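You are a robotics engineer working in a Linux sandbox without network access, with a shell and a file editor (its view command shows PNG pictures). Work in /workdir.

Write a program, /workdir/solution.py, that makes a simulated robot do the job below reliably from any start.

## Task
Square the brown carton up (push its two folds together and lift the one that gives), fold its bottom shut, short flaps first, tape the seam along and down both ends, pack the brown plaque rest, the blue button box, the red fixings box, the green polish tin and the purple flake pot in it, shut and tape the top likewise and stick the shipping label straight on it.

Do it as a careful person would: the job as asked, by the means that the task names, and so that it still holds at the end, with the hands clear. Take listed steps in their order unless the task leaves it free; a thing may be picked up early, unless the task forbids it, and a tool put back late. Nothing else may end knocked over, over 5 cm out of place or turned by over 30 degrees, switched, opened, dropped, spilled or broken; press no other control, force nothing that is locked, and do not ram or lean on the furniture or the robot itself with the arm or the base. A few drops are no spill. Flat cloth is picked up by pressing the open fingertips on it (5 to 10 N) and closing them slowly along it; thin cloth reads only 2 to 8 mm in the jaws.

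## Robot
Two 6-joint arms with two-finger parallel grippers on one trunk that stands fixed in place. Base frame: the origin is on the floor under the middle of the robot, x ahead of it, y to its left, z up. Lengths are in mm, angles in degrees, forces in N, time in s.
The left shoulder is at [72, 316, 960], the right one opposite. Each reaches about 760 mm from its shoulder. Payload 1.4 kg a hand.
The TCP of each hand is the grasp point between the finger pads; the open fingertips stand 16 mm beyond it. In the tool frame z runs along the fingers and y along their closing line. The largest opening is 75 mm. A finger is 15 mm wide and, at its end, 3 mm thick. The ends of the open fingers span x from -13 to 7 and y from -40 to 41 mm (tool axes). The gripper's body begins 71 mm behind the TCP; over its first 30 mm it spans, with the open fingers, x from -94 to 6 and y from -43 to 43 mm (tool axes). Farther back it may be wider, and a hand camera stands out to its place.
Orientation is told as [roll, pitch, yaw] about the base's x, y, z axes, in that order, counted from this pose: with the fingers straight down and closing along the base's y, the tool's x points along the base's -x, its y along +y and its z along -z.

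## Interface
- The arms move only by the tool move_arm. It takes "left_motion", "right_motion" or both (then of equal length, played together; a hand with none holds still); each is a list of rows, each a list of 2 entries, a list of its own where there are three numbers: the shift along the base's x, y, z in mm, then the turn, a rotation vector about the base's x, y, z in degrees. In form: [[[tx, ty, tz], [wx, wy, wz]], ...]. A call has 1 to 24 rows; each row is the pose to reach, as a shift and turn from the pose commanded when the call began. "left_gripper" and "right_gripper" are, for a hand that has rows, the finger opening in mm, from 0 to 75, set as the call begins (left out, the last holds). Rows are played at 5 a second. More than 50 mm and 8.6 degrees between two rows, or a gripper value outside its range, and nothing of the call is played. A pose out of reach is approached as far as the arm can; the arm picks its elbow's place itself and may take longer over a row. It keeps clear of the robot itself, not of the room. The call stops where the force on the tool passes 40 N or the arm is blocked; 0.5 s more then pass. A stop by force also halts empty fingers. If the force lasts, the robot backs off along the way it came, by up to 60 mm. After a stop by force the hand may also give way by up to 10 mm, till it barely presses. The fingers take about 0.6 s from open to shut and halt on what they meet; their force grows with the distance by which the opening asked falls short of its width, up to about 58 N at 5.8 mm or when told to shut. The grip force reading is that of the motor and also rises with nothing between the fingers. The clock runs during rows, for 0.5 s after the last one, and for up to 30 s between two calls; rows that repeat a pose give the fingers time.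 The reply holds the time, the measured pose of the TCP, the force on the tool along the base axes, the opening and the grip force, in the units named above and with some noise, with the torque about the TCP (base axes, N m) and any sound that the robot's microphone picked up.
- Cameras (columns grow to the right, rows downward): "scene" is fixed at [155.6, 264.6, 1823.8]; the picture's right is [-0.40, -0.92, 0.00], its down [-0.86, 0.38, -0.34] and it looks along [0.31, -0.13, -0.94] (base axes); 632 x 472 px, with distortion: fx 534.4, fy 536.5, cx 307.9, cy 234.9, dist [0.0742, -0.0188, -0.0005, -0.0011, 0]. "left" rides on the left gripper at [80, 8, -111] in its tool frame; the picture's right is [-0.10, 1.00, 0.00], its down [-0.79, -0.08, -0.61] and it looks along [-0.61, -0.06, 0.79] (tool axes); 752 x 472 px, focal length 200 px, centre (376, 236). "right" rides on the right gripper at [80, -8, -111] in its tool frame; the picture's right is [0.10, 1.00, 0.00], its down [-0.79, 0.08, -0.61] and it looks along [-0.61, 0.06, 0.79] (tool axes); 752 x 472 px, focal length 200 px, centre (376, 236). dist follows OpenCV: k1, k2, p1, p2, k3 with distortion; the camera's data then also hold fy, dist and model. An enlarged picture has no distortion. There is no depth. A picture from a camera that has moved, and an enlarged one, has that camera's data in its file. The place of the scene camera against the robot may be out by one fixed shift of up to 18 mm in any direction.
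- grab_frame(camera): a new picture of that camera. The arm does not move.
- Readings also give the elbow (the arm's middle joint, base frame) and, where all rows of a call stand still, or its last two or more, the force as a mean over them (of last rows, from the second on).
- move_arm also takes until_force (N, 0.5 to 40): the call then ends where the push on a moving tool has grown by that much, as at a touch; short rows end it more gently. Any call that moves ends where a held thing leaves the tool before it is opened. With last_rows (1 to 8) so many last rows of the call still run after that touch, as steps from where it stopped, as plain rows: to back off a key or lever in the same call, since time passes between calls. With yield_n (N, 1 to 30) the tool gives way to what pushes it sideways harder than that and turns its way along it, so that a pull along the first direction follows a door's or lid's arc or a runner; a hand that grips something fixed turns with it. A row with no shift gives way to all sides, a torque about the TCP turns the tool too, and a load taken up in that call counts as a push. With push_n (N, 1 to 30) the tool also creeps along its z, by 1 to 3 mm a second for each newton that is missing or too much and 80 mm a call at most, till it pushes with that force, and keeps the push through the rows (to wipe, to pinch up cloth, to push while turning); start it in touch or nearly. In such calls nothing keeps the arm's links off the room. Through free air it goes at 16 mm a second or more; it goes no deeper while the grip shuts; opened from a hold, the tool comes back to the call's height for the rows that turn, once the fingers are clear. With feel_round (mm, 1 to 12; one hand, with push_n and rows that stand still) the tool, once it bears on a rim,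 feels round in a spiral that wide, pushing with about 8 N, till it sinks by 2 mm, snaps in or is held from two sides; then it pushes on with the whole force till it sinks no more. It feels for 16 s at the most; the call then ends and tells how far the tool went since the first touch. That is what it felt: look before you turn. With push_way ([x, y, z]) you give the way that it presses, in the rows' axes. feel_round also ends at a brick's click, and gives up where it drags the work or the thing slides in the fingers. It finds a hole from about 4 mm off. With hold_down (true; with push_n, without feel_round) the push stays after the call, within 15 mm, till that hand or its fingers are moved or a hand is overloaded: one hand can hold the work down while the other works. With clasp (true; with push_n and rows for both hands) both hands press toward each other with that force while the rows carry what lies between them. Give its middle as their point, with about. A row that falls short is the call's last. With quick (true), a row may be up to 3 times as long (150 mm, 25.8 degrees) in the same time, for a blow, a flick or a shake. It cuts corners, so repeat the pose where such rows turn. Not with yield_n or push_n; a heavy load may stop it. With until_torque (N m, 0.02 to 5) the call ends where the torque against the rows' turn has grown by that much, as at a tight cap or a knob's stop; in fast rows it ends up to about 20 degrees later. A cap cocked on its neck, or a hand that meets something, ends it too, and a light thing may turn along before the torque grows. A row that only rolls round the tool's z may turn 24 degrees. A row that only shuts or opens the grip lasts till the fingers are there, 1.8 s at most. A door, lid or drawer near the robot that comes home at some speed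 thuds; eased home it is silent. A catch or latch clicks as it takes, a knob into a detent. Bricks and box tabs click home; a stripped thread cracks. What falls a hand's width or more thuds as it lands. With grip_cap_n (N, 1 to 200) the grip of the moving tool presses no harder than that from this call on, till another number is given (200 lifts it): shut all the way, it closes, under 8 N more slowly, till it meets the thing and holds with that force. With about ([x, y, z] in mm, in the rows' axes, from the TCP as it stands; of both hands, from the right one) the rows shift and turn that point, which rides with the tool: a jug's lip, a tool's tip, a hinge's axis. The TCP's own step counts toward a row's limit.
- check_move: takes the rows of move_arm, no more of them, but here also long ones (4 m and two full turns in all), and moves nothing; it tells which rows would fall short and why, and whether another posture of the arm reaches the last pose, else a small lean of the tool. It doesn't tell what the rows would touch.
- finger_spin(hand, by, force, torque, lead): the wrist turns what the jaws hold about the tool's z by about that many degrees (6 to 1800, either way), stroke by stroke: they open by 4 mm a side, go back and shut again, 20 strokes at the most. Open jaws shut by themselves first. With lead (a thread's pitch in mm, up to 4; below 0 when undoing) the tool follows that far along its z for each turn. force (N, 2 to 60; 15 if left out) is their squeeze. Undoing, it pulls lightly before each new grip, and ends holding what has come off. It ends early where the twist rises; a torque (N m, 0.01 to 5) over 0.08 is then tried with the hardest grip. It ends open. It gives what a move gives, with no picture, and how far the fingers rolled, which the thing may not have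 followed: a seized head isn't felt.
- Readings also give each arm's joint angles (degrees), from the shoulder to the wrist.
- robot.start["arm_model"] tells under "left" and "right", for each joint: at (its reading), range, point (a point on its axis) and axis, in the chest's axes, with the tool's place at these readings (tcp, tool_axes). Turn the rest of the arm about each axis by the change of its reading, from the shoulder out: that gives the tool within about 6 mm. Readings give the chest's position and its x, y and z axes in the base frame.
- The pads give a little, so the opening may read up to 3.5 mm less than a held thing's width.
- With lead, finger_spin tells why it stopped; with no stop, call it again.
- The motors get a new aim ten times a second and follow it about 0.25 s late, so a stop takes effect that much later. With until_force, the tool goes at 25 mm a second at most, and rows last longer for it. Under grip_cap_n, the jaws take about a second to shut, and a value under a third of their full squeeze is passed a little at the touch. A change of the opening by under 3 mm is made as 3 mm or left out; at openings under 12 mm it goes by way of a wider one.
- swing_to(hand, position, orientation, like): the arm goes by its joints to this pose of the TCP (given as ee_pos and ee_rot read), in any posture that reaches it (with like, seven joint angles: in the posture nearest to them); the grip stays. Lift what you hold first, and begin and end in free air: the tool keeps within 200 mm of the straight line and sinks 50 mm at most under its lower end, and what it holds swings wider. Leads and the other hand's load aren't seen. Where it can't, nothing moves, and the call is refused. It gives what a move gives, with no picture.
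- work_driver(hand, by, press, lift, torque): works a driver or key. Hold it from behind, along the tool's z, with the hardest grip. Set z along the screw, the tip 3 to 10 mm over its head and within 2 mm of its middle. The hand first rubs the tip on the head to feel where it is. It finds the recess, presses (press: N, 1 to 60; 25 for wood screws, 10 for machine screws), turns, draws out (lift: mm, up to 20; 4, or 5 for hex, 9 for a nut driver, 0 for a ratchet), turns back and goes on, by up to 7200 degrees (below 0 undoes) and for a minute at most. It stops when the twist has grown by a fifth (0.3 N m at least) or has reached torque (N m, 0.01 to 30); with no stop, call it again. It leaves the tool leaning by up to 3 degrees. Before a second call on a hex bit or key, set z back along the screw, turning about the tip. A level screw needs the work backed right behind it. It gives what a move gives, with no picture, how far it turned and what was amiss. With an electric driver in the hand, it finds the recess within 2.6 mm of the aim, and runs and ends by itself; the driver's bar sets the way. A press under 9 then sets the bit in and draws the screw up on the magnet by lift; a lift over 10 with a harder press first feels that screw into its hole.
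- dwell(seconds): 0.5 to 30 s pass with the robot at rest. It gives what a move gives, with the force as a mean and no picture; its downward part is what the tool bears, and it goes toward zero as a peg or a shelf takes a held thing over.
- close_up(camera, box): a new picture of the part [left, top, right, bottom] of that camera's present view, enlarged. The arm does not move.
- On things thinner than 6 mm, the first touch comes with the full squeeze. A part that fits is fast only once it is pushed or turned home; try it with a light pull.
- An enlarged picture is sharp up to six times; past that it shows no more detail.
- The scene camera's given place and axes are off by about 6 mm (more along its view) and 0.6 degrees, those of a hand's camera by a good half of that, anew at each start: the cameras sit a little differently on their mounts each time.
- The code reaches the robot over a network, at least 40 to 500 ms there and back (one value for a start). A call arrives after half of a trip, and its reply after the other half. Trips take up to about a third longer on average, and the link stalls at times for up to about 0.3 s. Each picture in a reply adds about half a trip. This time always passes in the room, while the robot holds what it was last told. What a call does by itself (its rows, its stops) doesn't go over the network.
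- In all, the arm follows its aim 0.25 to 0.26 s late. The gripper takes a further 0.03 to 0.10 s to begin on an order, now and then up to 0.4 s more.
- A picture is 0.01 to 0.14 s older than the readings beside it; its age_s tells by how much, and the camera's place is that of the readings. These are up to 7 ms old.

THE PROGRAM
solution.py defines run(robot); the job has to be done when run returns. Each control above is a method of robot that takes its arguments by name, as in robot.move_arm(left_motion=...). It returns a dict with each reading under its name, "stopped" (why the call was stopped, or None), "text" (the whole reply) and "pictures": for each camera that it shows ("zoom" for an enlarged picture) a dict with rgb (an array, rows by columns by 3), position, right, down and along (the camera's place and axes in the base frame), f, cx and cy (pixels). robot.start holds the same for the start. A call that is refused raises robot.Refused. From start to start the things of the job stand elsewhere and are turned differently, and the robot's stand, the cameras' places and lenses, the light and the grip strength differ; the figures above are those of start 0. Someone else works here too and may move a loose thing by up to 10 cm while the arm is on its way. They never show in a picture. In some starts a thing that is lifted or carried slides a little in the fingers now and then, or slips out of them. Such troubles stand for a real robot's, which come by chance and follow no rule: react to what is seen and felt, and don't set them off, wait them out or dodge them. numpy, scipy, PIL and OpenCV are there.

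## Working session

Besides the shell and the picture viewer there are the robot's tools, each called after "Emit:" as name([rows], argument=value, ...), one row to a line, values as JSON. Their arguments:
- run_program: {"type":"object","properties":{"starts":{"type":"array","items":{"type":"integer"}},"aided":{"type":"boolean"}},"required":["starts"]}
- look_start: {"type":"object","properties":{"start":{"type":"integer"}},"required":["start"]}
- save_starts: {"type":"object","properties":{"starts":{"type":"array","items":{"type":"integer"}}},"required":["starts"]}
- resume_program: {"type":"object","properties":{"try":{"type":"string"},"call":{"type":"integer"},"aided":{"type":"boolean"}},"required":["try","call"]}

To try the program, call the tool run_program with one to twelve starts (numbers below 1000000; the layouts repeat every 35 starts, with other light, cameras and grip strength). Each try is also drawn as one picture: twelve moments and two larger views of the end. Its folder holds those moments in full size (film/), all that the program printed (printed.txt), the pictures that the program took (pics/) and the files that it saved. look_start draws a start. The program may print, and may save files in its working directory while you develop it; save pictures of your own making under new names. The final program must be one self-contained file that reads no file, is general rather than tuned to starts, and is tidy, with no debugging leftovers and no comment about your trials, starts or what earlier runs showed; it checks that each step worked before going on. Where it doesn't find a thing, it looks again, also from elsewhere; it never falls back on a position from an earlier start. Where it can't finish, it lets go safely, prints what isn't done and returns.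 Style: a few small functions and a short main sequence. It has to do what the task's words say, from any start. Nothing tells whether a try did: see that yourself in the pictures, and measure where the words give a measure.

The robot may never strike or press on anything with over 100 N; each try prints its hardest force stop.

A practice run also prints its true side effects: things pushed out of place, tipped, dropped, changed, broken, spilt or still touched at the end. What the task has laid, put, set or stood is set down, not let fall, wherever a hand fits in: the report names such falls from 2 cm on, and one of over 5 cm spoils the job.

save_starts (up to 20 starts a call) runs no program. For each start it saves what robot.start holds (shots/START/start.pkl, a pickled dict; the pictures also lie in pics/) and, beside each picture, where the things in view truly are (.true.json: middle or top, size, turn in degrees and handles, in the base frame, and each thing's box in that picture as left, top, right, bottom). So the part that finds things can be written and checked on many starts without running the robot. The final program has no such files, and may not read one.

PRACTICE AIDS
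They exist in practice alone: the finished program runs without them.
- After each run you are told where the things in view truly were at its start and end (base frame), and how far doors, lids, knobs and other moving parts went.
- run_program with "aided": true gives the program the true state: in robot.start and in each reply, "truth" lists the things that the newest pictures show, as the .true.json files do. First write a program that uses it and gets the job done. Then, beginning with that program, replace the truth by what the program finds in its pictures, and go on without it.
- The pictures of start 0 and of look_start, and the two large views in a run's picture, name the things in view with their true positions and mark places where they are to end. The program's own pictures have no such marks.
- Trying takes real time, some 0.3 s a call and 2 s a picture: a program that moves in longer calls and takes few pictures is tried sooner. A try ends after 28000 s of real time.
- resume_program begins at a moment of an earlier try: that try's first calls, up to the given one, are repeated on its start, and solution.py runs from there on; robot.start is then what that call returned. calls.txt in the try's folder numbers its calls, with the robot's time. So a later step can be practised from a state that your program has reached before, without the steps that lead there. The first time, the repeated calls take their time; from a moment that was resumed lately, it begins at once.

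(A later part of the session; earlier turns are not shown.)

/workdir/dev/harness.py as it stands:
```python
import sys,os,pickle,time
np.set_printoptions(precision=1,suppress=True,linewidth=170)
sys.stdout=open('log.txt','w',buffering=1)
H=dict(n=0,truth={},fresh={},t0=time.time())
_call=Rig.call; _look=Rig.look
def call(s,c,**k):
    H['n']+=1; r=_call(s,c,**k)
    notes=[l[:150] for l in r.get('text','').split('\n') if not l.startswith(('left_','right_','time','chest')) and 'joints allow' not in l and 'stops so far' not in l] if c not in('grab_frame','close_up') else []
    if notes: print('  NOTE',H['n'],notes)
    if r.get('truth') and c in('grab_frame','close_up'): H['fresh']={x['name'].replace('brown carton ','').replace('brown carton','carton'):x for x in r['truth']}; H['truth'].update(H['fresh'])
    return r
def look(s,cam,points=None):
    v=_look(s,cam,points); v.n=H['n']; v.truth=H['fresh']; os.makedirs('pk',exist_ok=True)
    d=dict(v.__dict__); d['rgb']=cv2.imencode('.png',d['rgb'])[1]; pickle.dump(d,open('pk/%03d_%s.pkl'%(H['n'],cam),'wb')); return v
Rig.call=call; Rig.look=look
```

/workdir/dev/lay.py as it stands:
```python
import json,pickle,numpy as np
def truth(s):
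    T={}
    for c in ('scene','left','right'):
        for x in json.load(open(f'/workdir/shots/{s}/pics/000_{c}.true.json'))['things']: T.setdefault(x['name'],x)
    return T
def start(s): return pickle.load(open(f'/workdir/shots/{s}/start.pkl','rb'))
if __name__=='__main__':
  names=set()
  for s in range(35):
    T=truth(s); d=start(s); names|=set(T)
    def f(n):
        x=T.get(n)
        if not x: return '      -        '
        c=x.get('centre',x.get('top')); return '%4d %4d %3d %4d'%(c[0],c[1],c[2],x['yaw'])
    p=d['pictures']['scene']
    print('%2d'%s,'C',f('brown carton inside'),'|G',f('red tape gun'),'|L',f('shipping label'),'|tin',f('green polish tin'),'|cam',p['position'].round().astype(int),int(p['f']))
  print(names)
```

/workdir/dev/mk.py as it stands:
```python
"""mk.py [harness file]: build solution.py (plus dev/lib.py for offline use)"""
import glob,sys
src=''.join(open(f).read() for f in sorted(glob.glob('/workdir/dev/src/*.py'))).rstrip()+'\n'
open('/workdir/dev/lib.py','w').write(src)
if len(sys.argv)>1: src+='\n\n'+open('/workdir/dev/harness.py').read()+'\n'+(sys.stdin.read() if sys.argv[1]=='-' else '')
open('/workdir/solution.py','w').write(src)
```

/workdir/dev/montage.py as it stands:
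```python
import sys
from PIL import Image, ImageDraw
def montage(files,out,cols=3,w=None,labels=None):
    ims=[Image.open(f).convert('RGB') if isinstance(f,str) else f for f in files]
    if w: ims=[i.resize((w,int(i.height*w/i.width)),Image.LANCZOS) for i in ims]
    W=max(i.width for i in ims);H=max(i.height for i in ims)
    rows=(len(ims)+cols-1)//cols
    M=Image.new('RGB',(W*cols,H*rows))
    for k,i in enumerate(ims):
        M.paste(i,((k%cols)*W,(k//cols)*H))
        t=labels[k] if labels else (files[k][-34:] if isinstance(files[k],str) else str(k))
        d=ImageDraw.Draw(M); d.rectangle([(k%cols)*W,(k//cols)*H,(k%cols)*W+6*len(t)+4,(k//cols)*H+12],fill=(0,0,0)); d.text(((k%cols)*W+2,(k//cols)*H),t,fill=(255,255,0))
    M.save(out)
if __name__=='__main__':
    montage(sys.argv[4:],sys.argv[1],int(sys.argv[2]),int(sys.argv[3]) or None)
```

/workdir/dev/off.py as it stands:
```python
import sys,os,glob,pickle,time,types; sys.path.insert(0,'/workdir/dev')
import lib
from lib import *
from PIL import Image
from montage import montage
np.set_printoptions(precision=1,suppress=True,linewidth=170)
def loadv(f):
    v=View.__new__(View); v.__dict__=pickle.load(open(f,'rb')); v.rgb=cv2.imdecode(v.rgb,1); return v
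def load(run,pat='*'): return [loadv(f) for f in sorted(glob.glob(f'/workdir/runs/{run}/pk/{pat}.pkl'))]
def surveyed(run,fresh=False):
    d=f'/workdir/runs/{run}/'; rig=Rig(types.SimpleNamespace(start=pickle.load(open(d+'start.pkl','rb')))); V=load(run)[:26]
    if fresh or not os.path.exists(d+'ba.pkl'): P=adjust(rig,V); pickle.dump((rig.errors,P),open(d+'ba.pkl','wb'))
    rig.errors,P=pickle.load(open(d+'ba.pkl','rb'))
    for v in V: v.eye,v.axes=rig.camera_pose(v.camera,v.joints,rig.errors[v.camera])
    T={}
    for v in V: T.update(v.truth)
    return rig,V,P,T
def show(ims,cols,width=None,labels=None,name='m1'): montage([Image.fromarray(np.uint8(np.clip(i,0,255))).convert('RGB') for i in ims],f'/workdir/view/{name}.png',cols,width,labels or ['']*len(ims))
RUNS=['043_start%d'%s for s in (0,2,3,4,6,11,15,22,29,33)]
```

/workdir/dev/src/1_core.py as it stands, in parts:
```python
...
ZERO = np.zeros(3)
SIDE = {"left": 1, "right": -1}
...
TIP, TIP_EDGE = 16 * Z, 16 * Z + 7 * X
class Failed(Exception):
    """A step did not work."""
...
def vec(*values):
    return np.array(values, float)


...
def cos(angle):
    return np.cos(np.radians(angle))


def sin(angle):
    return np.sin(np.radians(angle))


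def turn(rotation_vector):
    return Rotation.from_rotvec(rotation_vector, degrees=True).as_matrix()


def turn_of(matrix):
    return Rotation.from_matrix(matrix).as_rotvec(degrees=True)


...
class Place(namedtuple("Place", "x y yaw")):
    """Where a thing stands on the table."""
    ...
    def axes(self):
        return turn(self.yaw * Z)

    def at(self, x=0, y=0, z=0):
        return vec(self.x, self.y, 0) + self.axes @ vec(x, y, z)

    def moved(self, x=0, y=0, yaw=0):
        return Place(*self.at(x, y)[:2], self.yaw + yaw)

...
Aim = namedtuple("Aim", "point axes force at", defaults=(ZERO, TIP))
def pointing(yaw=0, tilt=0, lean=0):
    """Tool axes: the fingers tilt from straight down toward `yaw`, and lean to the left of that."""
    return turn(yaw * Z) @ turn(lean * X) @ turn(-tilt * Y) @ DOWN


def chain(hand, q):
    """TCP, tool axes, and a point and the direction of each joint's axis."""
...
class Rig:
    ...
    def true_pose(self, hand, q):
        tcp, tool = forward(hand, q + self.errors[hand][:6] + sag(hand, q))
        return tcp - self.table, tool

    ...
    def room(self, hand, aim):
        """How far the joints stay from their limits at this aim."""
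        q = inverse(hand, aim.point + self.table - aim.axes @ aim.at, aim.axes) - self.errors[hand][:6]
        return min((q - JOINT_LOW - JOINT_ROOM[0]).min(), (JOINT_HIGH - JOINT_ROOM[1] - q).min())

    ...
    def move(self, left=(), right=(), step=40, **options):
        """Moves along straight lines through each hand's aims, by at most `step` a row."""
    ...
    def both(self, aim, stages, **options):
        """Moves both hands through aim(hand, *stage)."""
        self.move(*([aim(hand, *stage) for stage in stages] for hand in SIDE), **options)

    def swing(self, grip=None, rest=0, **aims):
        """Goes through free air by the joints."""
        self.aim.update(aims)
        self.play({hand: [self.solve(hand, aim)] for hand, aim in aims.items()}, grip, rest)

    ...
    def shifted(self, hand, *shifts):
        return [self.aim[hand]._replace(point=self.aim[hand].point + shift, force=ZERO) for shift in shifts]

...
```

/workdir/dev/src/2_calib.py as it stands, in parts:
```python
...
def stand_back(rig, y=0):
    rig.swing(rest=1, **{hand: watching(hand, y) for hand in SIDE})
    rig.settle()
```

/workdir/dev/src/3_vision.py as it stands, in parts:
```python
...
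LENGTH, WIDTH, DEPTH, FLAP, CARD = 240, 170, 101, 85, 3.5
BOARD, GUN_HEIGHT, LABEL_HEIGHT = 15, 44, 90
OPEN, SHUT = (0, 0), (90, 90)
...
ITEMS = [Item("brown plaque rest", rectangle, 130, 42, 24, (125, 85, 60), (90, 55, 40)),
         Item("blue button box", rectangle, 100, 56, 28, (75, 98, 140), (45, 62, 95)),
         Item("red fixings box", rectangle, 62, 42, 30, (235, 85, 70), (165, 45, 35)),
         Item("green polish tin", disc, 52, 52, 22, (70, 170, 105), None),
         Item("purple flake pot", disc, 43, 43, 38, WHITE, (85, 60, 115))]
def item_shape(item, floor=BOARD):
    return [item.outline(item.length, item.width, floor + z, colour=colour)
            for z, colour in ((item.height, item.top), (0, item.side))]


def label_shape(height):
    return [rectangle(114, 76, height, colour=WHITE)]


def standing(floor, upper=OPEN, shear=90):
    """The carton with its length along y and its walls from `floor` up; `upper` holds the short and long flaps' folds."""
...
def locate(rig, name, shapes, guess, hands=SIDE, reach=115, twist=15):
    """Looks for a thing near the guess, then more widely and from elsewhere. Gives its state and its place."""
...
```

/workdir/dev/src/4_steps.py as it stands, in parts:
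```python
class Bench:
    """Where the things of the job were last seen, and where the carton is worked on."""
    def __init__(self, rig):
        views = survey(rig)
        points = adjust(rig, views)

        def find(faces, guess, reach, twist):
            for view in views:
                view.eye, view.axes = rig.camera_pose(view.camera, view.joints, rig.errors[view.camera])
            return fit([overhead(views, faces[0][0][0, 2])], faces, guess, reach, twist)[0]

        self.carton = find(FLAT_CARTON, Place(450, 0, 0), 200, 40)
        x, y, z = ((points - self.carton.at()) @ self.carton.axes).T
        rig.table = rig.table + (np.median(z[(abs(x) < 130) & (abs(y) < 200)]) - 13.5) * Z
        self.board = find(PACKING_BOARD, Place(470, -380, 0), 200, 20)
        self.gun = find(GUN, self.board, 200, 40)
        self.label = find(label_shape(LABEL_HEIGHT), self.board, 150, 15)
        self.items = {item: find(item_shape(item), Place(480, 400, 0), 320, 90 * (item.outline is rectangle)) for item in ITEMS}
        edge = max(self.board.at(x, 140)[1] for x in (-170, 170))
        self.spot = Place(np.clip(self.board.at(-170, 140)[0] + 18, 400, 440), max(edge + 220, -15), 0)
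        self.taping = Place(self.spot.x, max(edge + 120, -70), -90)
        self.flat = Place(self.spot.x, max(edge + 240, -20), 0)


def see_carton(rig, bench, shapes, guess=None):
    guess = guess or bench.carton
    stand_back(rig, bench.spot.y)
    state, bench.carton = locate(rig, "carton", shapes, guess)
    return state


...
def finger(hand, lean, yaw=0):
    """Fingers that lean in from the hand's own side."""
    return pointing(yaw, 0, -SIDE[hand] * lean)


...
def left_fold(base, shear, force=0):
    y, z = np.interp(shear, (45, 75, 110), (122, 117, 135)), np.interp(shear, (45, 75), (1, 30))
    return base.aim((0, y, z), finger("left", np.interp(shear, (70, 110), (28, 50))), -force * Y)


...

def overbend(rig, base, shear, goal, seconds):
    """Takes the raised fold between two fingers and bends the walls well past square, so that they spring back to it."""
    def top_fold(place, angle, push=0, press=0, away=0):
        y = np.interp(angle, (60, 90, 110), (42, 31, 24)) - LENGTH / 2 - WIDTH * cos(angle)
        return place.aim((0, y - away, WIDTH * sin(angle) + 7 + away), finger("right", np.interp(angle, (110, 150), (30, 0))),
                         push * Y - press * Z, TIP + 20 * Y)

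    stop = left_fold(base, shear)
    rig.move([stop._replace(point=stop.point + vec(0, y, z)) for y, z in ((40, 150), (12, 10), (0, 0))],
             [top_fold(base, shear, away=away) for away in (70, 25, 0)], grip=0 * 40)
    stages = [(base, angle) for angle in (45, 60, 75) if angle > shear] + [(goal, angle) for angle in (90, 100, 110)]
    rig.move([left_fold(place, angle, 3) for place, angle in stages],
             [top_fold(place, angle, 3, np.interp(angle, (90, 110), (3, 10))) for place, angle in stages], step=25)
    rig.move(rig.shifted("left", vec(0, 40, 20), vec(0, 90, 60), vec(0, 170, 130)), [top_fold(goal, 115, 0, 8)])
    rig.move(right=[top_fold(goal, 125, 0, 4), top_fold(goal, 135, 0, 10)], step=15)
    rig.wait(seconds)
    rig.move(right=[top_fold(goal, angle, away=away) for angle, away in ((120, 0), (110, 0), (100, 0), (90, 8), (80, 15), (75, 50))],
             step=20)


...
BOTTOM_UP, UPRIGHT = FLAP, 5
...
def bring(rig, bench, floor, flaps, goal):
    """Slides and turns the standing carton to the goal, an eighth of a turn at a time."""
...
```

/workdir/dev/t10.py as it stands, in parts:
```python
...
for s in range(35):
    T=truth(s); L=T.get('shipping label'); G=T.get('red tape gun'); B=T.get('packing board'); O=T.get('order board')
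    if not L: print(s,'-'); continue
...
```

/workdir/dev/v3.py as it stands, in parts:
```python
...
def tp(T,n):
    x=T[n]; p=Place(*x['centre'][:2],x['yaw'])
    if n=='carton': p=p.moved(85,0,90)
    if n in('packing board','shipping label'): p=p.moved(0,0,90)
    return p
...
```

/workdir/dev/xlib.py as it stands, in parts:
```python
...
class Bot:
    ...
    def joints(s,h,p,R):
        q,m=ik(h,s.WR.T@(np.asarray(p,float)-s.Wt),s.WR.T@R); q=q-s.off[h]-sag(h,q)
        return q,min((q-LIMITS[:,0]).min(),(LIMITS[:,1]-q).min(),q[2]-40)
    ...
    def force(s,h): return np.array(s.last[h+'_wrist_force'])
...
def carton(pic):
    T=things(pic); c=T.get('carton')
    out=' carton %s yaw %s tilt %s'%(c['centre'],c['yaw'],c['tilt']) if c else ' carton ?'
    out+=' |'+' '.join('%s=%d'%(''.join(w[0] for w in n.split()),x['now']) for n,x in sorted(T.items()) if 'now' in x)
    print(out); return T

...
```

```bash
cd /workdir/dev; python - <<'E'
p='/workdir/dev/src/4_steps.py'; s=open(p).read()
s=s.replace("    stop = left_fold(base, shear)\n","    stop = left_fold(base, shear)\n    rig.grip(\"right\", 40)\n").replace(", grip=0 * 40)",")")
s="# ---------------------------------------------------------------- the bench\n\n"+s
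open(p,'w').write(s)
E
cat > src/5_pack.py <<'E'
# ---------------------------------------------------------------- packing

GRIP_DEPTH = 5


def spread_flaps(rig, carton):
    """Bends the short flaps outward to let a hand in."""
    def flap(hand, angle, up=0):
        point = (0, SIDE[hand] * (LENGTH / 2 - 4 + 55 * sin(angle)), UPRIGHT + DEPTH + 55 * cos(angle) + up)
        return carton.aim(point, finger(hand, 10))

    rig.both(flap, [(-45, 80), (-45,)], grip=0)
    rig.both(flap, [(0,), (30,), (60,), (85,)], step=20, rest=5)
    rig.both(flap, [(30, 10), (30, 90)])


def packing_tilt(item):
    return np.interp(item.length, (43, 62, 100, 130), (34, 38, 25, 20))


def way_in(tilt):
    """Where along the carton a hand with this tilt fits between the walls."""
    return -5 - 1.75 * tilt


def grasp_for(rig, carton, item, place, yaws):
    """A grasp within reach and clear of the carton, tilted as nearly as may be as for packing; or None."""
    bulges = vec((-95, 45, -60), (-95, -45, -60), (100, 20, -130), (100, -10, -130)) - TIP
    for tilt in sorted(range(0, 46, 3), key=lambda tilt: abs(tilt - packing_tilt(item))):
        for lean in (0, 7, -7):
            for yaw in yaws:
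                aim = Aim(place.at(z=BOARD + GRIP_DEPTH + abs(lean) / 3), pointing(yaw, tilt, lean))
                if rig.room("left", aim) > 1 and (aim.point + bulges @ aim.axes.T)[:, 1].min() > carton.y + 170:
                    return aim


def bearing(place):
    return np.degrees(np.arctan2(place.y - 300, place.x - 60))


def draw_nearer(rig, item, place, distance):
    def press(back, up, force=0):
        yaw = bearing(place)
        tilt = np.interp(np.hypot(place.x - 60, place.y - 300) - back, (480, 720), (20, 62))
        return Place(place.x, place.y, yaw).aim((-back, 0, BOARD + item.height + up), pointing(0, tilt), -force * Z, TIP_EDGE)

    rig.move([press(0, 70), press(0, 15)], grip=30)
    rig.move([press(0, 0, 4), press(distance, 0, 4), press(distance, 15)], step=10)


def take_item(rig, bench, item):
    place = bench.items[item]
    for _ in range(7):
        eye = Place(place.x, place.y, bearing(place))
        rig.move([eye.aim((-60, 0, 230), pointing(0, np.interp(np.hypot(eye.x - 60, eye.y - 300), (450, 720), (0, 45))))],
                 grip=min(item.width + 24, 75), rest=1)
        oblong = item.outline is rectangle
        place = bench.items[item] = locate(rig, item.name, {0: item_shape(item)}, place, ["left"], twist=90 * oblong)[1]

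        def grasp(back):
            yaws = place.yaw + vec(0, 180) if oblong else bearing(place) + vec(0, -30, 30, -60, -90)
            return grasp_for(rig, bench.carton, item, place._replace(yaw=bearing(place)).moved(-back), yaws)

        aim = grasp(0)
        if not aim:
            draw_nearer(rig, item, place, next((back + 15 for back in range(10, 250, 10) if grasp(back)), 50))
            continue
        rig.move([aim._replace(point=aim.point + up * Z) for up in (190, 60)])
        rig.move([aim], step=20, rest=1)
        if abs(rig.grip("left", 0, 15) - item.width) < 7:
            return
        rig.grip("left", 75)
        rig.move(rig.shifted("left", 190 * Z))
    raise Failed(f"the {item.name} cannot be gripped")


def put_item(rig, carton, item, row, follower):
    """Sets the item down where the hand fits in, and slides it along its row to make room for the follower."""
    def inside(x, y, up, lean=max(row / 5, 0)):
        tilt = max((way_in(0) - y) / (way_in(0) - way_in(1)), 0)
        return carton.aim((x, y, 2 * CARD + GRIP_DEPTH + up), pointing(-90, tilt, lean))

    entry = way_in(packing_tilt(item))
    end = way_in(packing_tilt(follower)) + (follower.length + item.length) / 2 + 7 if follower else entry
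    rig.move(rig.shifted("left", 30 * Z, 210 * Z))
    rig.swing(left=inside(row / 3, entry, 225))
    rig.move([inside(row / 3, entry, 100), inside(row, entry, 50)], step=30)
    rig.move([inside(row, entry, 0), inside(row, end, 0)], step=10, rest=1)
    rig.grip("left", item.width + 9)
    rig.move([inside(row, end, 45), inside(row / 3, end, 100), inside(row / 3, end, 225)], step=30)


def pack(rig, bench):
    plaque, blue, red, tin, pot = ITEMS
    reach = {item: np.hypot(place.x - 60, place.y - 300) for item, place in bench.items.items()}
    order = [plaque, tin, pot, red, blue] if reach[plaque] < reach[blue] else [blue, pot, tin, plaque, red]
    rows = {item: 38 if item in (plaque, red) else -24 for item in ITEMS}
    bring(rig, bench, UPRIGHT, OPEN, bench.spot)
    spread_flaps(rig, bench.carton)
    see_carton(rig, bench, {0: standing(UPRIGHT, (-25, 0))})
    for i, item in enumerate(order):
        take_item(rig, bench, item)
        put_item(rig, bench.carton, item, rows[item], next((other for other in order[i + 1:] if rows[other] == rows[item]), None))
        see_carton(rig, bench, {0: standing(UPRIGHT, (-25, 0))})


# ---------------------------------------------------------------- the label

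def take_label(rig, bench):
    def at_end(x, z):
        return bench.label.aim((x, 0, LABEL_HEIGHT + z), pointing(-90, 0, 57))

    rig.swing(right=at_end(-70, 110), grip=24, rest=1)
    bench.label = locate(rig, "label", {0: label_shape(LABEL_HEIGHT)}, bench.label, ["right"])[1]
    rig.move(right=[at_end(-90, 50), at_end(-78, 6)], rest=1)
    rig.move(right=[at_end(-41, 6)], step=10, rest=1)
    rig.grip("right", 0)
    rig.move(right=[at_end(x, z) for x, z in ((-41, 15), (-38, 35), (-30, 60), (-40, 100), (-60, 140))], step=6)


def stick_label(rig, bench):
    def hang(x, z):
        return goal.aim((x, 0, top + z), pointing(-90, 0, 65))

    def dab(x, z=2, force=6, y=0):
        return goal.aim((x, y, top + z), finger("left", 50), -force * Z)

    goal, top = bench.carton.moved(yaw=90).moved(y=-43), UPRIGHT + DEPTH + 4
    take_label(rig, bench)
    rig.move([dab(40, 60, 0, 110)], rig.shifted("right", 30 * Z) + [hang(-35, 150), hang(-35, 90)], rest=1)
    rig.move(right=[hang(-33, 65), hang(-33, 45), hang(-37, 25), hang(-41, 10)], step=6)
    rig.move([dab(20, 30, 0), dab(20)], step=15, rest=2)
    rig.move(right=[hang(-41, 14)], grip=12, rest=3)
    rig.move(right=[hang(-75, 20)], step=6)
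    rig.move(right=[hang(-120, 60)])
    for last, x in ((20, -5), (-5, -28), (-28, -48), (-48, 45)):
        rig.move([dab(last, 22, 0), dab(x, 22, 0), dab(x)], step=15, rest=1)
    rig.move([dab(45, 25, 0), dab(40, 60, 0, 110)])
    stand_back(rig, bench.spot.y)


E
cat > src/9_main.py <<'E'
STEPS = [("square the carton up", square_up), ("stand it bottom up", stand_bottom_up), ("shut and tape its bottom", shut_bottom),
         ("stand it upright", stand_upright), ("pack it", pack), ("shut and tape its top", shut_top), ("label it", stick_label)]


def run(robot):
    rig = Rig(robot)
    bench = Bench(rig)
    for _, step in STEPS:
        step(rig, bench)
E
python mk.py; cat > dry.py <<'E'
"""kinematic dry run over the layouts: worst IK miss and clearance per primitive"""
from off import *
import lay,inspect,collections
def tp(T,n):
    x=T[n]; p=Place(*x['centre'][:2],x['yaw'])
    if n=='brown carton': p=p.moved(85,0,90)
    if n in('packing board','shipping label','label feeder'): p=p.moved(0,0,90)
    return p
def hand_pts(h,q,w):
    p,R,O,A=chain(h,q); s=SIDE[h]
    P=[(x,y*k,z) for k in (1,-1) for x,y,z in ((7,w/2+23,-53),(-50,w/2+16,-35),(-95,w/2+23,-55),(-94,43,-73),(-94,43,-88),(6,43,-73),(6,43,-88))]+[(87+a,8*s+b,-124+c) for a in(-14,14) for b in(-14,14) for c in(-14,14)]
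    P=np.array(P)@R.T+p; n=-s*A[4]
    return np.r_[np.c_[P,np.zeros(len(P))],[[*(O[5]+n*k),29] for k in (0,65)],[[*(p+R@vec(-44,0,-115)),28]],[[*O[3],30]]]
def boxd(P,pl,sx,sy,z0,z1):
    d=(P[:,:3]-pl.at(z=(z0+z1)/2))@pl.axes; e=abs(d)-vec(sx,sy,z1-z0)/2
    return (np.linalg.norm(np.maximum(e,0),axis=1)+np.minimum(e.max(1),0)-P[:,3]).min()
def cyld(P,c,r,z1):
    e=np.c_[np.hypot(*(P[:,:2]-c[:2]).T)-r,P[:,2]-z1]; return (np.linalg.norm(np.maximum(e,0),axis=1)+np.minimum(e.max(1),0)-P[:,3]).min()
class Dry(Rig):
    def call(s,c,**k): return dict(text='',stopped=None)
    def width(s,h): return s.fake
    def solve(s,h,aim):
        q=Rig.solve(s,h,aim); L=s.load[h]; s.load[h]=(0,ZERO); q0=Rig.solve(s,h,aim._replace(force=ZERO)) if aim.force.any() or L[0] else q; s.load[h]=L
        p,R=s.true_pose(h,q0); s.note('lean',-np.linalg.norm(turn_of(R@aim.axes.T)),h[0]); s.note('miss',-np.linalg.norm(p+R@aim.at-aim.point),h[0]); return q0
    def note(s,k,v,what):
        o=s.res[s.stage].get(k)
        if o is None or v<o[0]: s.res[s.stage][k]=(v,what)
    def play(s,paths,grip=None,rest=0,**k):
        for h,path in paths.items():
            if grip is not None: s.w[h]=grip
            for g in path:
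                for q in np.linspace(s.joints[h],g,2+int(abs(g-s.joints[h]).max()/8))[1:]:
                    P=hand_pts(h,q,s.w[h]); P[:,2]-=740
                    for n,f in s.obs.items():
                        if n not in s.skip: s.note('gap',f(P),h[0]+':'+n[:9])
                s.joints[h]=g
def dry(n,only=None):
    T=lay.truth(n); rig=Dry(types.SimpleNamespace(start=lay.start(n))); rig.res=collections.defaultdict(dict); rig.w={'left':0,'right':0}; rig.skip=set()
    b=Bench.__new__(Bench); b.carton=tp(T,'brown carton') if 'brown carton' in T else Place(450,20,0); b.label=tp(T,'shipping label'); b.board=b.label.moved(45,72); b.gun=b.label.moved(43,157); b.items={i:tp(T,i.name) for i in ITEMS}; b.plan()
    ob=tp(T,'order board')
    rig.obs={'table':lambda P:(P[:,2]-P[:,3]).min(),'oboard':lambda P:boxd(P,ob,200,320,0,15),'roll':lambda P:cyld(P,b.gun.at(39,10),55,73),'roller':lambda P:cyld(P,b.gun.at(135,-35),25,73),'handle':lambda P:boxd(P,b.gun.moved(-92,-18),121,21,0,58),
      'feeder':lambda P:boxd(P,b.label.moved(14),142,120,0,91),'plate':lambda P:boxd(P,Place(0,0,0),280,800,100,160)}
    for i,p in b.items.items(): rig.obs[i.name]=lambda P,i=i,p=p:boxd(P,p,i.length,i.width,0,15+i.height)
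    def st(name,f,*a,skip=(),back=True):
        if only and not any(o in name for o in only): return
        rig.stage=name; rig.skip=set(skip); f(rig,*a)
        if back: stand_back(rig,b.spot.y)
    rig.stage='_'; stand_back(rig,b.spot.y)
    def fake(rig,name,shapes,guess,*a,**k): return list(shapes)[-1],guess
    lib.locate=fake
    def dn(rig,item,place,d,_f=draw_nearer):
        _f(rig,item,place,d); rig.note('drag',-d,''); new=place._replace(yaw=bearing(place)).moved(-d)._replace(yaw=place.yaw); lib.locate=lambda *a,**k:(0,new)
    lib.draw_nearer=dn
    st('drag',drag_flat,b.carton,b.flat); base=b.flat.moved(0,85); st('prise',prise,base); st('overbend',overbend,base,18,b.spot,5); b.carton=b.spot
    st('turn1',stand_bottom_up,b)
    for fl,k in ((BOTTOM_UP,'B'),(UPRIGHT,'U')):
        lib.locate=fake; b.carton=b.spot
        st('short'+k,fold_short_flaps,b,fl); st('bring'+k,bring,b,fl,OPEN,b.taping); b.carton=b.taping; st('long'+k,fold_long_flaps,b,fl,back=False); rig.fake=21
        st('gun'+k,take_gun,b,back=False); st('tape'+k,run_tape,b.carton.moved(yaw=90),fl+105,skip=('roll','roller','handle'),back=False); st('ret'+k,return_gun,b)
        if k=='B':
            st('upright',stand_upright,b); b.carton=b.spot; st('spread',spread_flaps,b.spot)
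            for i in sorted(ITEMS,key=lambda i:np.hypot(b.items[i].x-60,b.items[i].y-300)):
                rig.fake=i.width; del rig.obs[i.name]; rig.obs['carton']=lambda P:min(boxd(P,b.spot,177,247,0,191),boxd(P,b.spot,170,320,150,185)); lib.locate=fake
                st('take '+i.name[:4],take_item,b,i,back=False)
                for j,(x,y,sx,sy,z) in enumerate(((85,0,4,240,191),(-85,0,4,240,191),(0,120,170,4,108),(0,-120,170,4,108))): rig.obs['wall%d'%j]=lambda P,a=(b.spot.moved(x,y),sx,sy,0,z):boxd(P,*a)
                k=ITEMS.index(i); st('put '+i.name[:4],put_item,b.spot,i,38 if k in(0,2) else -24,{0:ITEMS[2],1:ITEMS[4],3:ITEMS[4],4:ITEMS[1]}.get(k),skip=['carton'])
                for j in ['carton']+['wall%d'%j for j in range(4)]: del rig.obs[j]
    st('label',stick_label,b); del rig.res['_']
    return dict(rig.res)
if __name__=='__main__':
    from multiprocessing import Pool
    R=Pool(2).starmap(dry,[(n,sys.argv[1:]) for n in range(35)])
    for st in R[0]:
        out='%-10s'%st
        for k,lim in (('gap',12),('lean',-3),('miss',-2),('drag',0)):
            L=sorted((r[st][k][0],n,r[st][k][1]) for n,r in enumerate(R) if k in r[st] and r[st][k][0]<lim)
            if L: out+=' | %s(%d): '%(k,len(L))+' '.join('%d#%d%s'%x for x in L[:4])
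        print(out)
E
python - <<'E'
p='/workdir/dev/src/4_steps.py'; s=open(p).read()
s=s.replace("        edge = max(self.board","        self.plan()\n\n    def plan(self):\n        edge = max(self.board")
open(p,'w').write(s)
E
python mk.py; time OMP_NUM_THREADS=1 python dry.py
```

```text
multiprocessing.pool.RemoteTraceback: 
"""
Traceback (most recent call last):
  File "/workdir/dev/dry.py", line 40, in dry
    ob=tp(T,'order board')
  File "/workdir/dev/dry.py", line 5, in tp
    x=T[n]; p=Place(*x['centre'][:2],x['yaw'])
      ~^^^
KeyError: 'order board'
"""

The above exception was the direct cause of the following exception:

Traceback (most recent call last):
  File "/workdir/dev/dry.py", line 72, in <module>
    R=Pool(2).starmap(dry,[(n,sys.argv[1:]) for n in range(35)])
KeyError: 'order board'

real	0m2.260s
user	0m1.036s
sys	0m0.214s
```

```bash
cd /workdir/dev; sed -i "s/ob=tp(T,'order board')/ob=tp(T,'order board') if 'order board' in T else Place(*np.mean([p[:2] for p in b.items.values()],0),b.items[ITEMS[0]].yaw)/" dry.py; time OMP_NUM_THREADS=1 python dry.py 2>&1 | tail -40
```

```text
multiprocessing.pool.RemoteTraceback: 
"""
Traceback (most recent call last):
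  File "/workdir/dev/dry.py", line 54, in dry
    st('drag',drag_flat,b.carton,b.flat); base=b.flat.moved(0,85); st('prise',prise,base); st('overbend',overbend,base,18,b.spot,5); b.carton=b.spot
                                                                                           ~~^^^^^^^^^^^^^^^^^^^^^^^^^^^^^^^^^^^^^^
  File "/workdir/dev/dry.py", line 46, in st
    rig.stage=name; rig.skip=set(skip); f(rig,*a)
                                        ~^^^^^^^^
  File "/workdir/dev/lib.py", line 766, in overbend
    rig.grip("right", 40)
    ~~~~~~~~^^^^^^^^^^^^^
  File "/workdir/dev/lib.py", line 316, in grip
    return self.width(hand)
           ~~~~~~~~~~^^^^^^
  File "/workdir/dev/dry.py", line 21, in width
    def width(s,h): return s.fake
                           ^^^^^^
AttributeError: 'Dry' object has no attribute 'fake'
"""

The above exception was the direct cause of the following exception:

Traceback (most recent call last):
  File "/workdir/dev/dry.py", line 72, in <module>
    R=Pool(2).starmap(dry,[(n,sys.argv[1:]) for n in range(35)])
AttributeError: 'Dry' object has no attribute 'fake'
real	0m1.977s
user	0m2.584s
sys	0m0.090s
```

```bash
cd /workdir/dev; sed -i "s/^class Dry(Rig):/class Dry(Rig):\n    fake=0/" dry.py; time OMP_NUM_THREADS=1 python dry.py 2>&1 | grep -v '^  File\|^    ' | tail -40
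```

```text
drag       | gap(1): -14#5r:plate | lean(1): -3#1l
prise      | gap(22): -4#25r:roll -1#19l:blue butt 1#31r:roll 1#16r:roll
overbend   | gap(9): -1#19l:blue butt 4#3l:brown pla 5#7l:brown pla 6#14l:green pol | lean(8): -6#33l -6#10l -4#34l -4#18l
turn1      | gap(14): -12#16r:roll -12#31r:roll -12#25r:roll -12#33r:roll
shortB     | lean(1): -3#33l
bringB     | lean(35): -26#11l -21#33l -21#8l -21#10l
longB      | lean(1): -3#11r
gunB       | gap(4): -8#15r:plate 4#5r:plate 9#2r:plate 10#3r:plate
tapeB      | lean(35): -13#33r -12#10r -9#34r -9#18r
retB       | gap(4): -8#15r:plate 4#5r:plate 9#2r:plate 10#3r:plate
upright    | gap(25): -17#15r:roll -15#33r:roll -12#16r:roll -11#5r:roll | lean(35): -23#11l -17#33l -17#10l -17#8l
spread     | lean(1): -4#11l
take brow  | gap(1): -22#14l:carton | lean(19): -11#30l -11#11l -10#8l -9#5l | drag(5): -145#4 -115#14 -65#15 -45#33
put brow   | gap(35): 4#33l:wall0 4#10l:wall0 4#34l:wall0 4#18l:wall0 | lean(26): -13#30l -13#11l -12#8l -11#5l
take gree  | lean(20): -7#4l -7#24l -4#10l -4#32l
put gree   | gap(35): -18#33l:wall1 -17#10l:wall1 -16#34l:wall1 -16#18l:wall1 | lean(35): -16#11l -11#1l -11#2l -11#3l
take purp  | lean(18): -8#28l -8#9l -7#24l -7#12l
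put purp   | gap(35): -19#33l:wall1 -19#10l:wall1 -17#34l:wall1 -17#18l:wall1 | lean(35): -13#11l -10#28l -9#9l -9#24l
take red   | lean(22): -10#13l -9#27l -8#17l -7#0l | drag(4): -95#9 -35#10 -25#17 -25#27
put red    | gap(35): 1#11l:wall0 1#33l:wall0 1#10l:wall0 1#34l:wall0 | lean(13): -12#13l -11#27l -9#17l -9#0l
take blue  | gap(1): 11#19l:carton | lean(21): -11#25l -11#6l -10#21l -10#26l | drag(7): -185#9 -115#17 -105#27 -65#12
put blue   | gap(35): -18#33l:wall1 -18#10l:wall1 -17#34l:wall1 -16#18l:wall1 | lean(35): -15#11l -13#25l -13#6l -12#21l
shortU    
bringU     | gap(33): 8#16r:plate 8#23r:plate 8#31r:plate 8#1r:plate | lean(35): -25#11l -19#8l -19#33l -19#10l
longU     
gunU       | gap(4): -8#15r:plate 4#5r:plate 9#2r:plate 10#3r:plate
tapeU      | lean(35): -16#33r -16#10r -16#1r -16#2r
retU       | gap(4): -8#15r:plate 4#5r:plate 9#2r:plate 10#3r:plate
label      | gap(35): -32#10r:plate -32#33r:plate -28#18r:plate -27#34r:plate | lean(35): -14#33r -14#10r -13#34r -13#18r
real	2m42.239s
user	4m37.189s
sys	0m0.226s
```

```bash
cd /workdir/dev; python - <<'E'
p='dry.py'; s=open(p).read()
s=s.replace("if __name__=='__main__':","""def verbose(n,only):
    mv=Rig.move; sw=Rig.swing
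    def rep(s,f):
        s.res[s.stage]={}; f(); r=s.res[s.stage]
        if r['lean'][0]<-4 or r['gap'][0]<10:
            h={'l':'left','r':'right'}[r['lean' if r['lean'][0]<-4 else 'gap'][1][0]]; P=hand_pts(h,s.joints[h],s.w[h]); P[:,2]-=740; o=[f for k,f in s.obs.items() if k[:9]==r['gap'][1][2:]][0]
            print(n,s.stage,h[0],s.aim[h].point.round(),'q',s.joints[h].round(),'lean %d gap %d %s pt%d'%(r['lean'][0],*r['gap'],np.argmin([o(P[i:i+1]) for i in range(len(P))])))
    def move(s,left=(),right=(),**k):
        for i in range(max(len(left),len(right))): rep(s,lambda:mv(s,left[i:i+1],right[i:i+1],**k))
    Dry.move=move; Dry.swing=lambda s,**k:rep(s,lambda:sw(s,**k)); dry(n,only)
if sys.argv[1:] and sys.argv[1].isdigit(): verbose(int(sys.argv[1]),sys.argv[2:])
elif __name__=='__main__':""")
open(p,'w').write(s)
E
python dry.py 33 turn1 bringB upright gunU tapeU label 'e gree' 'put gree'; python dry.py 11 bringB 'e brow' 'put brow'
```

```text
33 turn1 r [400. -89. 126.] q [  8.  37. 152. -80.  48.  94.] lean 0 gap -12 r:roll pt9
33 turn1 r [400. -64. 126.] q [ 13.  37. 151. -81.  52.  96.] lean 0 gap -12 r:roll pt9
33 turn1 r [400. -64. 126.] q [ 13.  37. 151. -81.  52.  96.] lean 0 gap -12 r:roll pt9
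33 turn1 r [400. -64. 166.] q [ 13.  25. 152. -70.  52.  96.] lean 0 gap 7 r:roll pt9
33 bringB l [490. 144. 120.] q [  4.  63.  44.  80.  44. -14.] lean -5 gap 39 r:plate pt19
33 bringB l [490. 144. 120.] q [  4.  63.  44.  80.  44. -14.] lean -5 gap 39 r:plate pt19
33 bringB l [490. 144. 120.] q [  4.  63.  44.  80.  44. -14.] lean -5 gap 39 r:plate pt19
33 bringB l [505. 157. 120.] q [  2.  63.  44.  77.  44. -14.] lean -8 gap 32 r:plate pt19
33 bringB l [545. 195. 180.] q [-3. 55. 44. 71. 42. -8.] lean -21 gap 37 r:plate pt19
33 bringB r [512. -60. 180.] q [12. 56. 44. 66. 42.  7.] lean -10 gap 82 l:plate pt19
33 bringB r [474. -20. 120.] q [18. 63. 44. 67. 43.  6.] lean -7 gap 50 l:plate pt21
33 upright r [479. -15. 120.] q [19. 63. 44. 65. 43.  6.] lean -4 gap 46 l:plate pt21
33 upright r [520. -52. 180.] q [13. 57. 44. 63. 42.  8.] lean -14 gap 49 l:plate pt19
33 upright l [535. 205. 180.] q [-4. 55. 44. 74. 42. -9.] lean -17 gap 72 r:plate pt21
33 upright l [498. 164. 120.] q [  2.  63.  44.  79.  44. -14.] lean -13 gap 35 r:plate pt19
33 upright r [385. -89. 136.] q [  9.  33. 156. -80.  48.  94.] lean 0 gap -2 r:roll pt9
33 upright r [385. -64. 136.] q [ 14.  34. 155. -81.  53.  97.] lean 0 gap -2 r:roll pt9
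33 upright r [385. -64. 136.] q [ 14.  34. 155. -81.  53.  97.] lean 0 gap -2 r:roll pt9
33 upright r [378. -89. 122.] q [  9.  36. 156. -83.  48.  93.] lean 0 gap -15 r:roll pt9
33 upright r [378. -64. 122.] q [ 14.  36. 155. -83.  53.  96.] lean -1 gap -13 r:roll pt9
33 upright r [378. -64. 122.] q [ 14.  36. 155. -83.  53.  96.] lean -1 gap -7 r:roll pt9
33 upright r [378. -64. 162.] q [ 15.  24. 157. -74.  54.  97.] lean 0 gap 3 r:roll pt9
33 put gree l [376.  -8.  62.] q [ 37.  31. 107.  18.  62. -47.] lean 0 gap -4 l:wall1 pt23
33 put gree l [376.  -8.  12.] q [ 37.  38. 109.   9.  62. -47.] lean 0 gap -16 l:wall1 pt23
33 put gree l [376.  49.  12.] q [ 42.  45.  90.  42.  88. -48.] lean 0 gap -18 l:wall1 pt23
33 put gree l [376.  49.  12.] q [ 42.  45.  90.  42.  88. -48.] lean 0 gap -16 l:wall1 pt23
33 put gree l [376.  49.  57.] q [ 42.  41.  87.  50.  88. -48.] lean 0 gap 1 l:wall1 pt9
33 put gree l [392.  49. 237.] q [ 41.  34.  56.  83.  88. -49.] lean -4 gap 28 l:wall1 pt8
33 tapeU r [288. -41. 122.] q [ 36. -49. 165.  -1.  49. 113.] lean -8 gap 60 r:plate pt23
33 tapeU r [288. -41. 128.] q [ 36. -50. 164.   1.  49. 113.] lean -8 gap 66 r:plate pt23
33 tapeU r [260. -41. 128.] q [ 48. -67. 171.   6.  61. 113.] lean -10 gap 48 r:plate pt23
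33 tapeU r [260. -41.  96.] q [ 47. -56. 171.   0.  60. 113.] lean -12 gap 39 r:plate pt23
33 tapeU r [265. -41.  96.] q [ 47. -54. 171.  -1.  60. 113.] lean -11 gap 39 r:plate pt23
33 tapeU r [265. -41.  50.] q [ 46. -36. 171. -12.  59. 113.] lean -16 gap 20 r:plate pt23
33 tapeU r [265. -41.  50.] q [ 34. -32. 171. -15.  44. 113.] lean -14 gap 17 r:plate pt23
33 tapeU r [265. -41.  50.] q [ 26. -24. 165. -11.  34. 113.] lean -11 gap 16 r:plate pt23
33 tapeU r [243. -41.  50.] q [ 27. -29. 168.  -9.  33. 113.] lean -13 gap 25 r:plate pt23
33 tapeU r [243. -41. 140.] q [ 30. -48. 154.  18.  36. 113.] lean -13 gap 37 r:plate pt10
33 tapeU r [300. -41. 170.] q [ 30. -42. 149.  13.  43. 113.] lean -10 gap 113 r:plate pt23
33 label r [ 276. -392.   96.] q [-66.  -3. 168. -14.  38.  34.] lean 0 gap -24 r:plate pt23
33 label r [ 313. -390.   96.] q [-54.   2. 168. -29.  44.  49.] lean 0 gap -28 r:plate pt23
33 label r [ 313. -390.   96.] q [-54.   2. 168. -29.  44.  49.] lean 0 gap -24 r:plate pt23
33 label r [ 313. -390.  105.] q [-54.  -2. 167. -25.  44.  49.] lean 0 gap -24 r:plate pt23
33 label r [ 316. -390.  125.] q [-54.  -9. 165. -16.  45.  49.] lean 0 gap -19 r:plate pt23
33 label r [ 324. -389.  150.] q [-51. -16. 162.  -7.  46.  52.] lean 0 gap 0 r:plate pt23
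33 label r [363. -84. 135.] q [ 50.   7. 163. -47. 133. 113.] lean -3 gap 7 r:plate pt23
33 label r [359. -84. 120.] q [ 51.  13. 164. -55. 134. 113.] lean -3 gap 3 r:plate pt23
33 label r [359. -84. 124.] q [ 51.  12. 164. -53. 134. 113.] lean -3 gap 3 r:plate pt23
33 label r [325. -84. 130.] q [ 57.   7. 170. -55. 138. 113.] lean -7 gap -26 r:plate pt23
33 label r [280. -84. 170.] q [ 67. -23. 171. -23. 141. 113.] lean -14 gap -32 r:plate pt23
33 label r [ 320. -231.  290.] q [  4. -18. 108.  64.  66. -40.] lean 0 gap 8 r:plate pt21
11 bringB l [530.  69. 120.] q [11. 63. 44. 60. 42.  4.] lean -13 gap 69 r:plate pt19
11 bringB l [530.  69. 120.] q [11. 63. 44. 60. 42.  4.] lean -13 gap 69 r:plate pt19
11 bringB l [530.  69. 120.] q [11. 63. 44. 60. 42.  4.] lean -13 gap 69 r:plate pt19
11 bringB l [545.  83. 120.] q [ 9. 63. 44. 58. 42.  4.] lean -15 gap 58 r:plate pt19
11 bringB l [585. 120. 180.] q [ 4. 57. 44. 53. 41.  9.] lean -26 gap 59 r:plate pt18
11 bringB r [ 552. -135.  180.] q [ 3. 56. 44. 64. 41.  3.] lean -18 gap 100 l:plate pt21
11 bringB r [514. -94. 120.] q [ 9. 63. 44. 68. 43. -1.] lean -14 gap 82 l:plate pt21
11 bringB r [500. -80. 120.] q [11. 63. 44. 70. 43. -1.] lean -6 gap 88 l:plate pt21
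11 bringB r [500. -80. 120.] q [11. 63. 44. 70. 43. -1.] lean -4 gap 93 l:plate pt21
11 bringB r [500. -80. 120.] q [11. 63. 44. 70. 43. -1.] lean -4 gap 93 l:plate pt21
11 take brow l [514. 541. 230.] q [-28.  43.  44.  67.  90.  -0.] lean -4 gap 192 l:plate pt21
11 take brow l [567. 569. 210.] q [-29.  48.  44.  53.  84. -14.] lean -11 gap 238 l:red fixin pt7
11 take brow l [567. 569.  80.] q [-29.  62.  44.  49.  84. -14.] lean -8 gap 129 l:oboard pt7
11 put brow l [567. 569. 230.] q [-29.  46.  44.  53.  84. -14.] lean -13 gap 135 l:oboard pt19
11 put brow l [453. -55. 237.] q [ 42.  43.  44.  67.  80. -47.] lean -6 gap 104 l:wall0 pt0
11 put brow l [478.  16.  12.] q [ 40.  65.  52.  56.  95. -51.] lean 0 gap 4 l:wall0 pt0
11 put brow l [478.  16.  57.] q [ 40.  62.  48.  63.  95. -51.] lean 0 gap 4 l:wall0 pt0
11 put brow l [453.  16. 237.] q [ 42.  42.  44.  77.  96. -51.] lean -9 gap 35 l:wall0 pt1
```

```bash
cd /workdir/dev; sed -i 's/n=-s\*A\[4\]/n=s*A[4]/' dry.py; cat > p2.py <<'E'
from off import *
import lay
rig=Rig(types.SimpleNamespace(start=lay.start(0)))
print(sorted({n for s in range(35) for n in lay.truth(s) if 'carton' not in n}))
S=[(152,-50,73),(135,-10,68),(138,18,60),(-112,12,45),(-140,18,38),(-135,-14,38),(-135,-60,38),(-135,-60,60)]
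for cy in (-13,-45,-80):
  for cx in (400,420,440,460):
    out='cy %d cx %d '%(cy,cx)
    for phi in (10,18,26):
      out+=' | phi%d'%phi
      for yaw in (-8,0,8):
        Hd=pointing(0,phi); at=(vec(142,-47,0)-vec(-55,-18,0))@Hd; e=[]
        for top in (110,190):
          for x,z,sl in S:
            a=Place(cx,cy,yaw).aim((x,0,top+z),turn(90*X)@turn(-sl*Z)@Hd,ZERO,at); p,R=rig.true_pose('right',rig.solve('right',a)); e.append(np.linalg.norm(turn_of(R@a.axes.T)))
        e=np.reshape(e,(2,-1)); out+=' %2d/%2d'%(e[:,:3].max(),e[:,3:].max())
    print(out)
E
python p2.py
```

```text
['blue button box', 'brown plaque rest', 'green polish tin', 'label feeder', 'order board', 'packing board', 'purple flake pot', 'red fixings box', 'red tape gun', 'shipping label']
cy -13 cx 400  | phi10 12/29  7/19  1/13 | phi18  9/27  4/17  0/13 | phi26  7/26  1/16  0/12
cy -13 cx 420  | phi10 12/27  6/17  1/10 | phi18  9/25  3/15  0/11 | phi26  7/24  1/14  0/10
cy -13 cx 440  | phi10 11/25  6/16  2/ 6 | phi18  9/23  3/13  1/ 8 | phi26  6/22  0/12  3/ 8
cy -13 cx 460  | phi10 11/23  7/14  5/ 4 | phi18  8/22  3/12  4/ 5 | phi26  6/21  1/10  5/ 6
cy -45 cx 400  | phi10  9/27  4/18  0/10 | phi18  6/29  1/17  0/11 | phi26  4/22  0/16  0/13
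cy -45 cx 420  | phi10  9/23  3/15  0/ 8 | phi18  6/21  0/15  0/ 9 | phi26  4/19  0/14  0/10
cy -45 cx 440  | phi10  9/21  3/12  0/ 6 | phi18  6/19  0/12  2/ 7 | phi26  3/18  0/11  3/ 8
cy -45 cx 460  | phi10  8/20  3/10  3/ 3 | phi18  5/18  0/ 9  4/ 5 | phi26  3/16  0/ 9  5/ 6
cy -80 cx 400  | phi10  6/35  0/15  0/ 5 | phi18  2/37  0/16  0/ 5 | phi26  0/20  0/16  0/ 7
cy -80 cx 420  | phi10  5/19  0/13  0/ 3 | phi18  2/19  0/15  0/ 4 | phi26  0/18  0/14  1/ 6
cy -80 cx 440  | phi10  5/16  0/11  2/ 2 | phi18  2/31  0/12  3/ 3 | phi26  0/15  0/12  3/ 5
cy -80 cx 460  | phi10  5/15  0/ 9  4/ 0 | phi18  2/13  0/10  5/ 1 | phi26  0/13  1/10  6/ 3
```

```bash
cd /workdir/dev; sed -i 's/for phi in (10,18,26)/for phi in (10,15)/; s/for yaw in (-8,0,8)/for yaw in (10,13,16,19)/; s/for cy in (-13,-45,-80)/for cy in (-8,-45,-80,-120)/; s/(400,420,440,460)/(400,420,440)/' p2.py; python p2.py | tail -12; python - <<E
from dry import *
for n in range(35):
    T=lay.truth(n); b=tp(T,'shipping label').moved(45,72); print('%d:%d,%d'%(n,*b.at(-170,140)[:2]),end='  ')
E
```

```text
cy -8 cx 400  | phi10  1/11  0/ 8  1/ 5  3/ 1 | phi15  0/12  0/ 9  1/ 6  4/ 2
cy -8 cx 420  | phi10  0/ 8  1/ 6  3/ 2  5/ 1 | phi15  0/ 9  2/ 6  4/ 3  6/ 0
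cy -8 cx 440  | phi10  3/ 5  4/ 2  5/ 0  7/ 1 | phi15  2/ 6  4/ 4  6/ 1  8/ 0
cy -45 cx 400  | phi10  0/ 8  0/ 4  2/ 2  4/ 3 | phi15  0/ 8  0/ 4  2/ 0  4/ 2
cy -45 cx 420  | phi10  0/ 5  2/ 2  4/ 2  6/ 3 | phi15  0/ 6  3/ 2  5/ 0  7/ 1
cy -45 cx 440  | phi10  2/ 3  4/ 0  6/ 2  8/ 3 | phi15  3/ 4  5/ 1  7/ 0  9/ 1
cy -80 cx 400  | phi10  0/ 3  2/ 3  4/ 7  6/11 | phi15  0/ 1  2/ 2  4/ 6  6/10
cy -80 cx 420  | phi10  2/ 2  4/ 3  6/ 6  8/10 | phi15  2/ 0  4/ 1  6/ 5  8/ 9
cy -80 cx 440  | phi10  3/ 2  6/ 3  8/ 6 10/10 | phi15  4/ 0  6/ 1  8/ 5 10/ 8
cy -120 cx 400  | phi10  2/ 8  4/13  6/19  8/22 | phi15  2/ 8  4/12  5/19  7/22
cy -120 cx 420  | phi10  4/ 8  6/12  8/15 10/19 | phi15  4/ 7  6/11  8/15 10/18
cy -120 cx 440  | phi10  6/ 7  8/11 10/14 12/18 | phi15  6/ 6  8/ 9 10/13 12/17
0:332,-199  1:339,-312  2:189,-303  3:186,-300  4:323,-206  5:183,-278  6:376,-313  7:267,-222  8:392,-225  9:316,-294  10:338,-164  11:430,-254  12:282,-305  13:277,-285  14:243,-314  15:165,-271  16:222,-222  17:335,-248  18:288,-184  19:222,-317  20:295,-257  21:285,-202  22:282,-192  23:324,-221  24:337,-308  25:232,-205  26:334,-192  27:382,-205  28:316,-265  29:345,-263  30:271,-195  31:225,-221  32:332,-205  33:214,-184  34:316,-211  
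```

```bash
cd /workdir/dev; cat > ed.py <<'E'
import glob,sys
def ed(*pairs):
    for a,b in zip(pairs[::2],pairs[1::2]):
        fs=[f for f in glob.glob('/workdir/dev/src/*.py') if a in open(f).read()]
        if len(fs)!=1 or open(fs[0]).read().count(a)!=1: print('NO UNIQUE MATCH',len(fs),a[:70]); continue
        s=open(fs[0]).read(); open(fs[0],'w').write(s.replace(a,b))
E
python - <<'E'
from ed import ed
ed('''edge = max(self.board.at(x, 140)[1] for x in (-170, 170))''','''edge = max(self.board.at(-170, 140)[1], self.board.at(170, 140)[1], self.gun.at(39, 10)[1] + 52)''',
"+ 18, 400, 440)","+ 18, 410, 440)",
"max(edge + 120, -70), -90)","max(edge + 120, -55), -77)",
"max(edge + 240, -20), 0)","edge + 245, 0)",
"vec(-55, -18, 0), pointing(0, 25)","vec(-55, -18, 0), pointing(0, 14)",
"hold, -68, 50, 0, 25)], grip=75)","hold, -68, 50, 0, 25)], grip=44)",
"(0, 126), (38, 136))","(0, 138), (50, 136))","(-15, 136), (0, 103))","(-15, 145), (10, 103))","(-22, 122), (34, 77))","(-24, 138), (50, 79))",
"-47, 47)","-45, 45)",
"(way[0], 0, 75, 60)","(way[0], 0, 50, 60)","(way[-1], 0, 75, 60)","(way[-1], 0, 50, 60)")
E
python mk.py;  time OMP_NUM_THREADS=1 python dry.py 2>&1 | grep -v '^  File\|^    ' | tail -40
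```

```text
drag       | gap(1): -14#5r:plate | lean(1): -3#1l
prise      | gap(27): 2#3r:roll 2#5r:roll 2#18l:brown pla 3#2r:roll
overbend   | gap(5): 2#18l:brown pla 4#13l:green pol 5#14l:brown pla 8#7l:brown pla | lean(13): -7#33l -6#10l -4#26l -4#34l
turn1      | lean(2): -3#33l -3#10l
shortB     | lean(1): -3#33l
bringB     | lean(35): -21#11l -17#33l -17#10l -16#26l
longB      | lean(35): -14#11r -12#0r -12#1r -12#2r
gunB       | gap(1): 9#15r:plate | lean(1): -6#11r
tapeB      | lean(35): -13#0r -13#1r -13#2r -13#3r
retB       | gap(1): 9#15r:plate | lean(1): -6#11r
upright    | lean(35): -21#11l -17#33l -17#10l -16#26l
spread     | lean(2): -4#11l -3#33r
take brow  | gap(1): -22#14l:carton | lean(19): -11#30l -11#11l -10#8l -9#5l | drag(5): -145#4 -115#14 -65#15 -45#33
put brow   | gap(35): -8#33l:wall0 -8#10l:wall0 -7#26l:wall0 -7#34l:wall0 | lean(27): -13#30l -13#11l -12#8l -11#5l
take gree  | lean(20): -7#4l -7#24l -4#10l -4#32l
put gree   | gap(35): 6#1l:wall1 6#2l:wall1 6#3l:wall1 6#5l:wall1 | lean(35): -16#11l -12#1l -12#2l -12#3l
take purp  | lean(18): -8#28l -8#9l -7#24l -7#12l
put purp   | gap(35): 3#33l:wall2 3#10l:wall2 3#26l:wall2 3#34l:wall2 | lean(35): -13#11l -10#28l -9#9l -9#24l
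take red   | lean(22): -10#13l -9#27l -8#17l -7#0l | drag(4): -95#9 -35#10 -25#17 -25#27
put red    | gap(35): 1#33l:wall0 1#10l:wall0 1#11l:wall0 1#26l:wall0 | lean(13): -12#13l -11#27l -9#17l -9#0l
take blue  | gap(1): 11#19l:carton | lean(21): -11#25l -11#6l -10#21l -10#26l | drag(7): -185#9 -115#17 -105#27 -65#12
put blue   | gap(35): 4#1l:wall1 4#2l:wall1 4#3l:wall1 4#5l:wall1 | lean(35): -15#11l -13#25l -13#6l -12#21l
shortU    
bringU     | lean(35): -19#11l -15#33l -15#10l -14#26l
longU      | lean(35): -8#11r -5#0r -5#1r -5#2r
gunU       | gap(1): 9#15r:plate | lean(1): -6#11r
tapeU      | lean(35): -10#0r -10#1r -10#2r -10#3r
retU       | gap(1): 9#15r:plate | lean(1): -6#11r
label      | gap(7): -13#15r:plate -11#5r:plate 1#33r:plate 1#16r:plate | lean(34): -5#0r -5#1r -5#2r -5#3r
real	2m31.067s
user	4m5.355s
sys	0m0.239s
```

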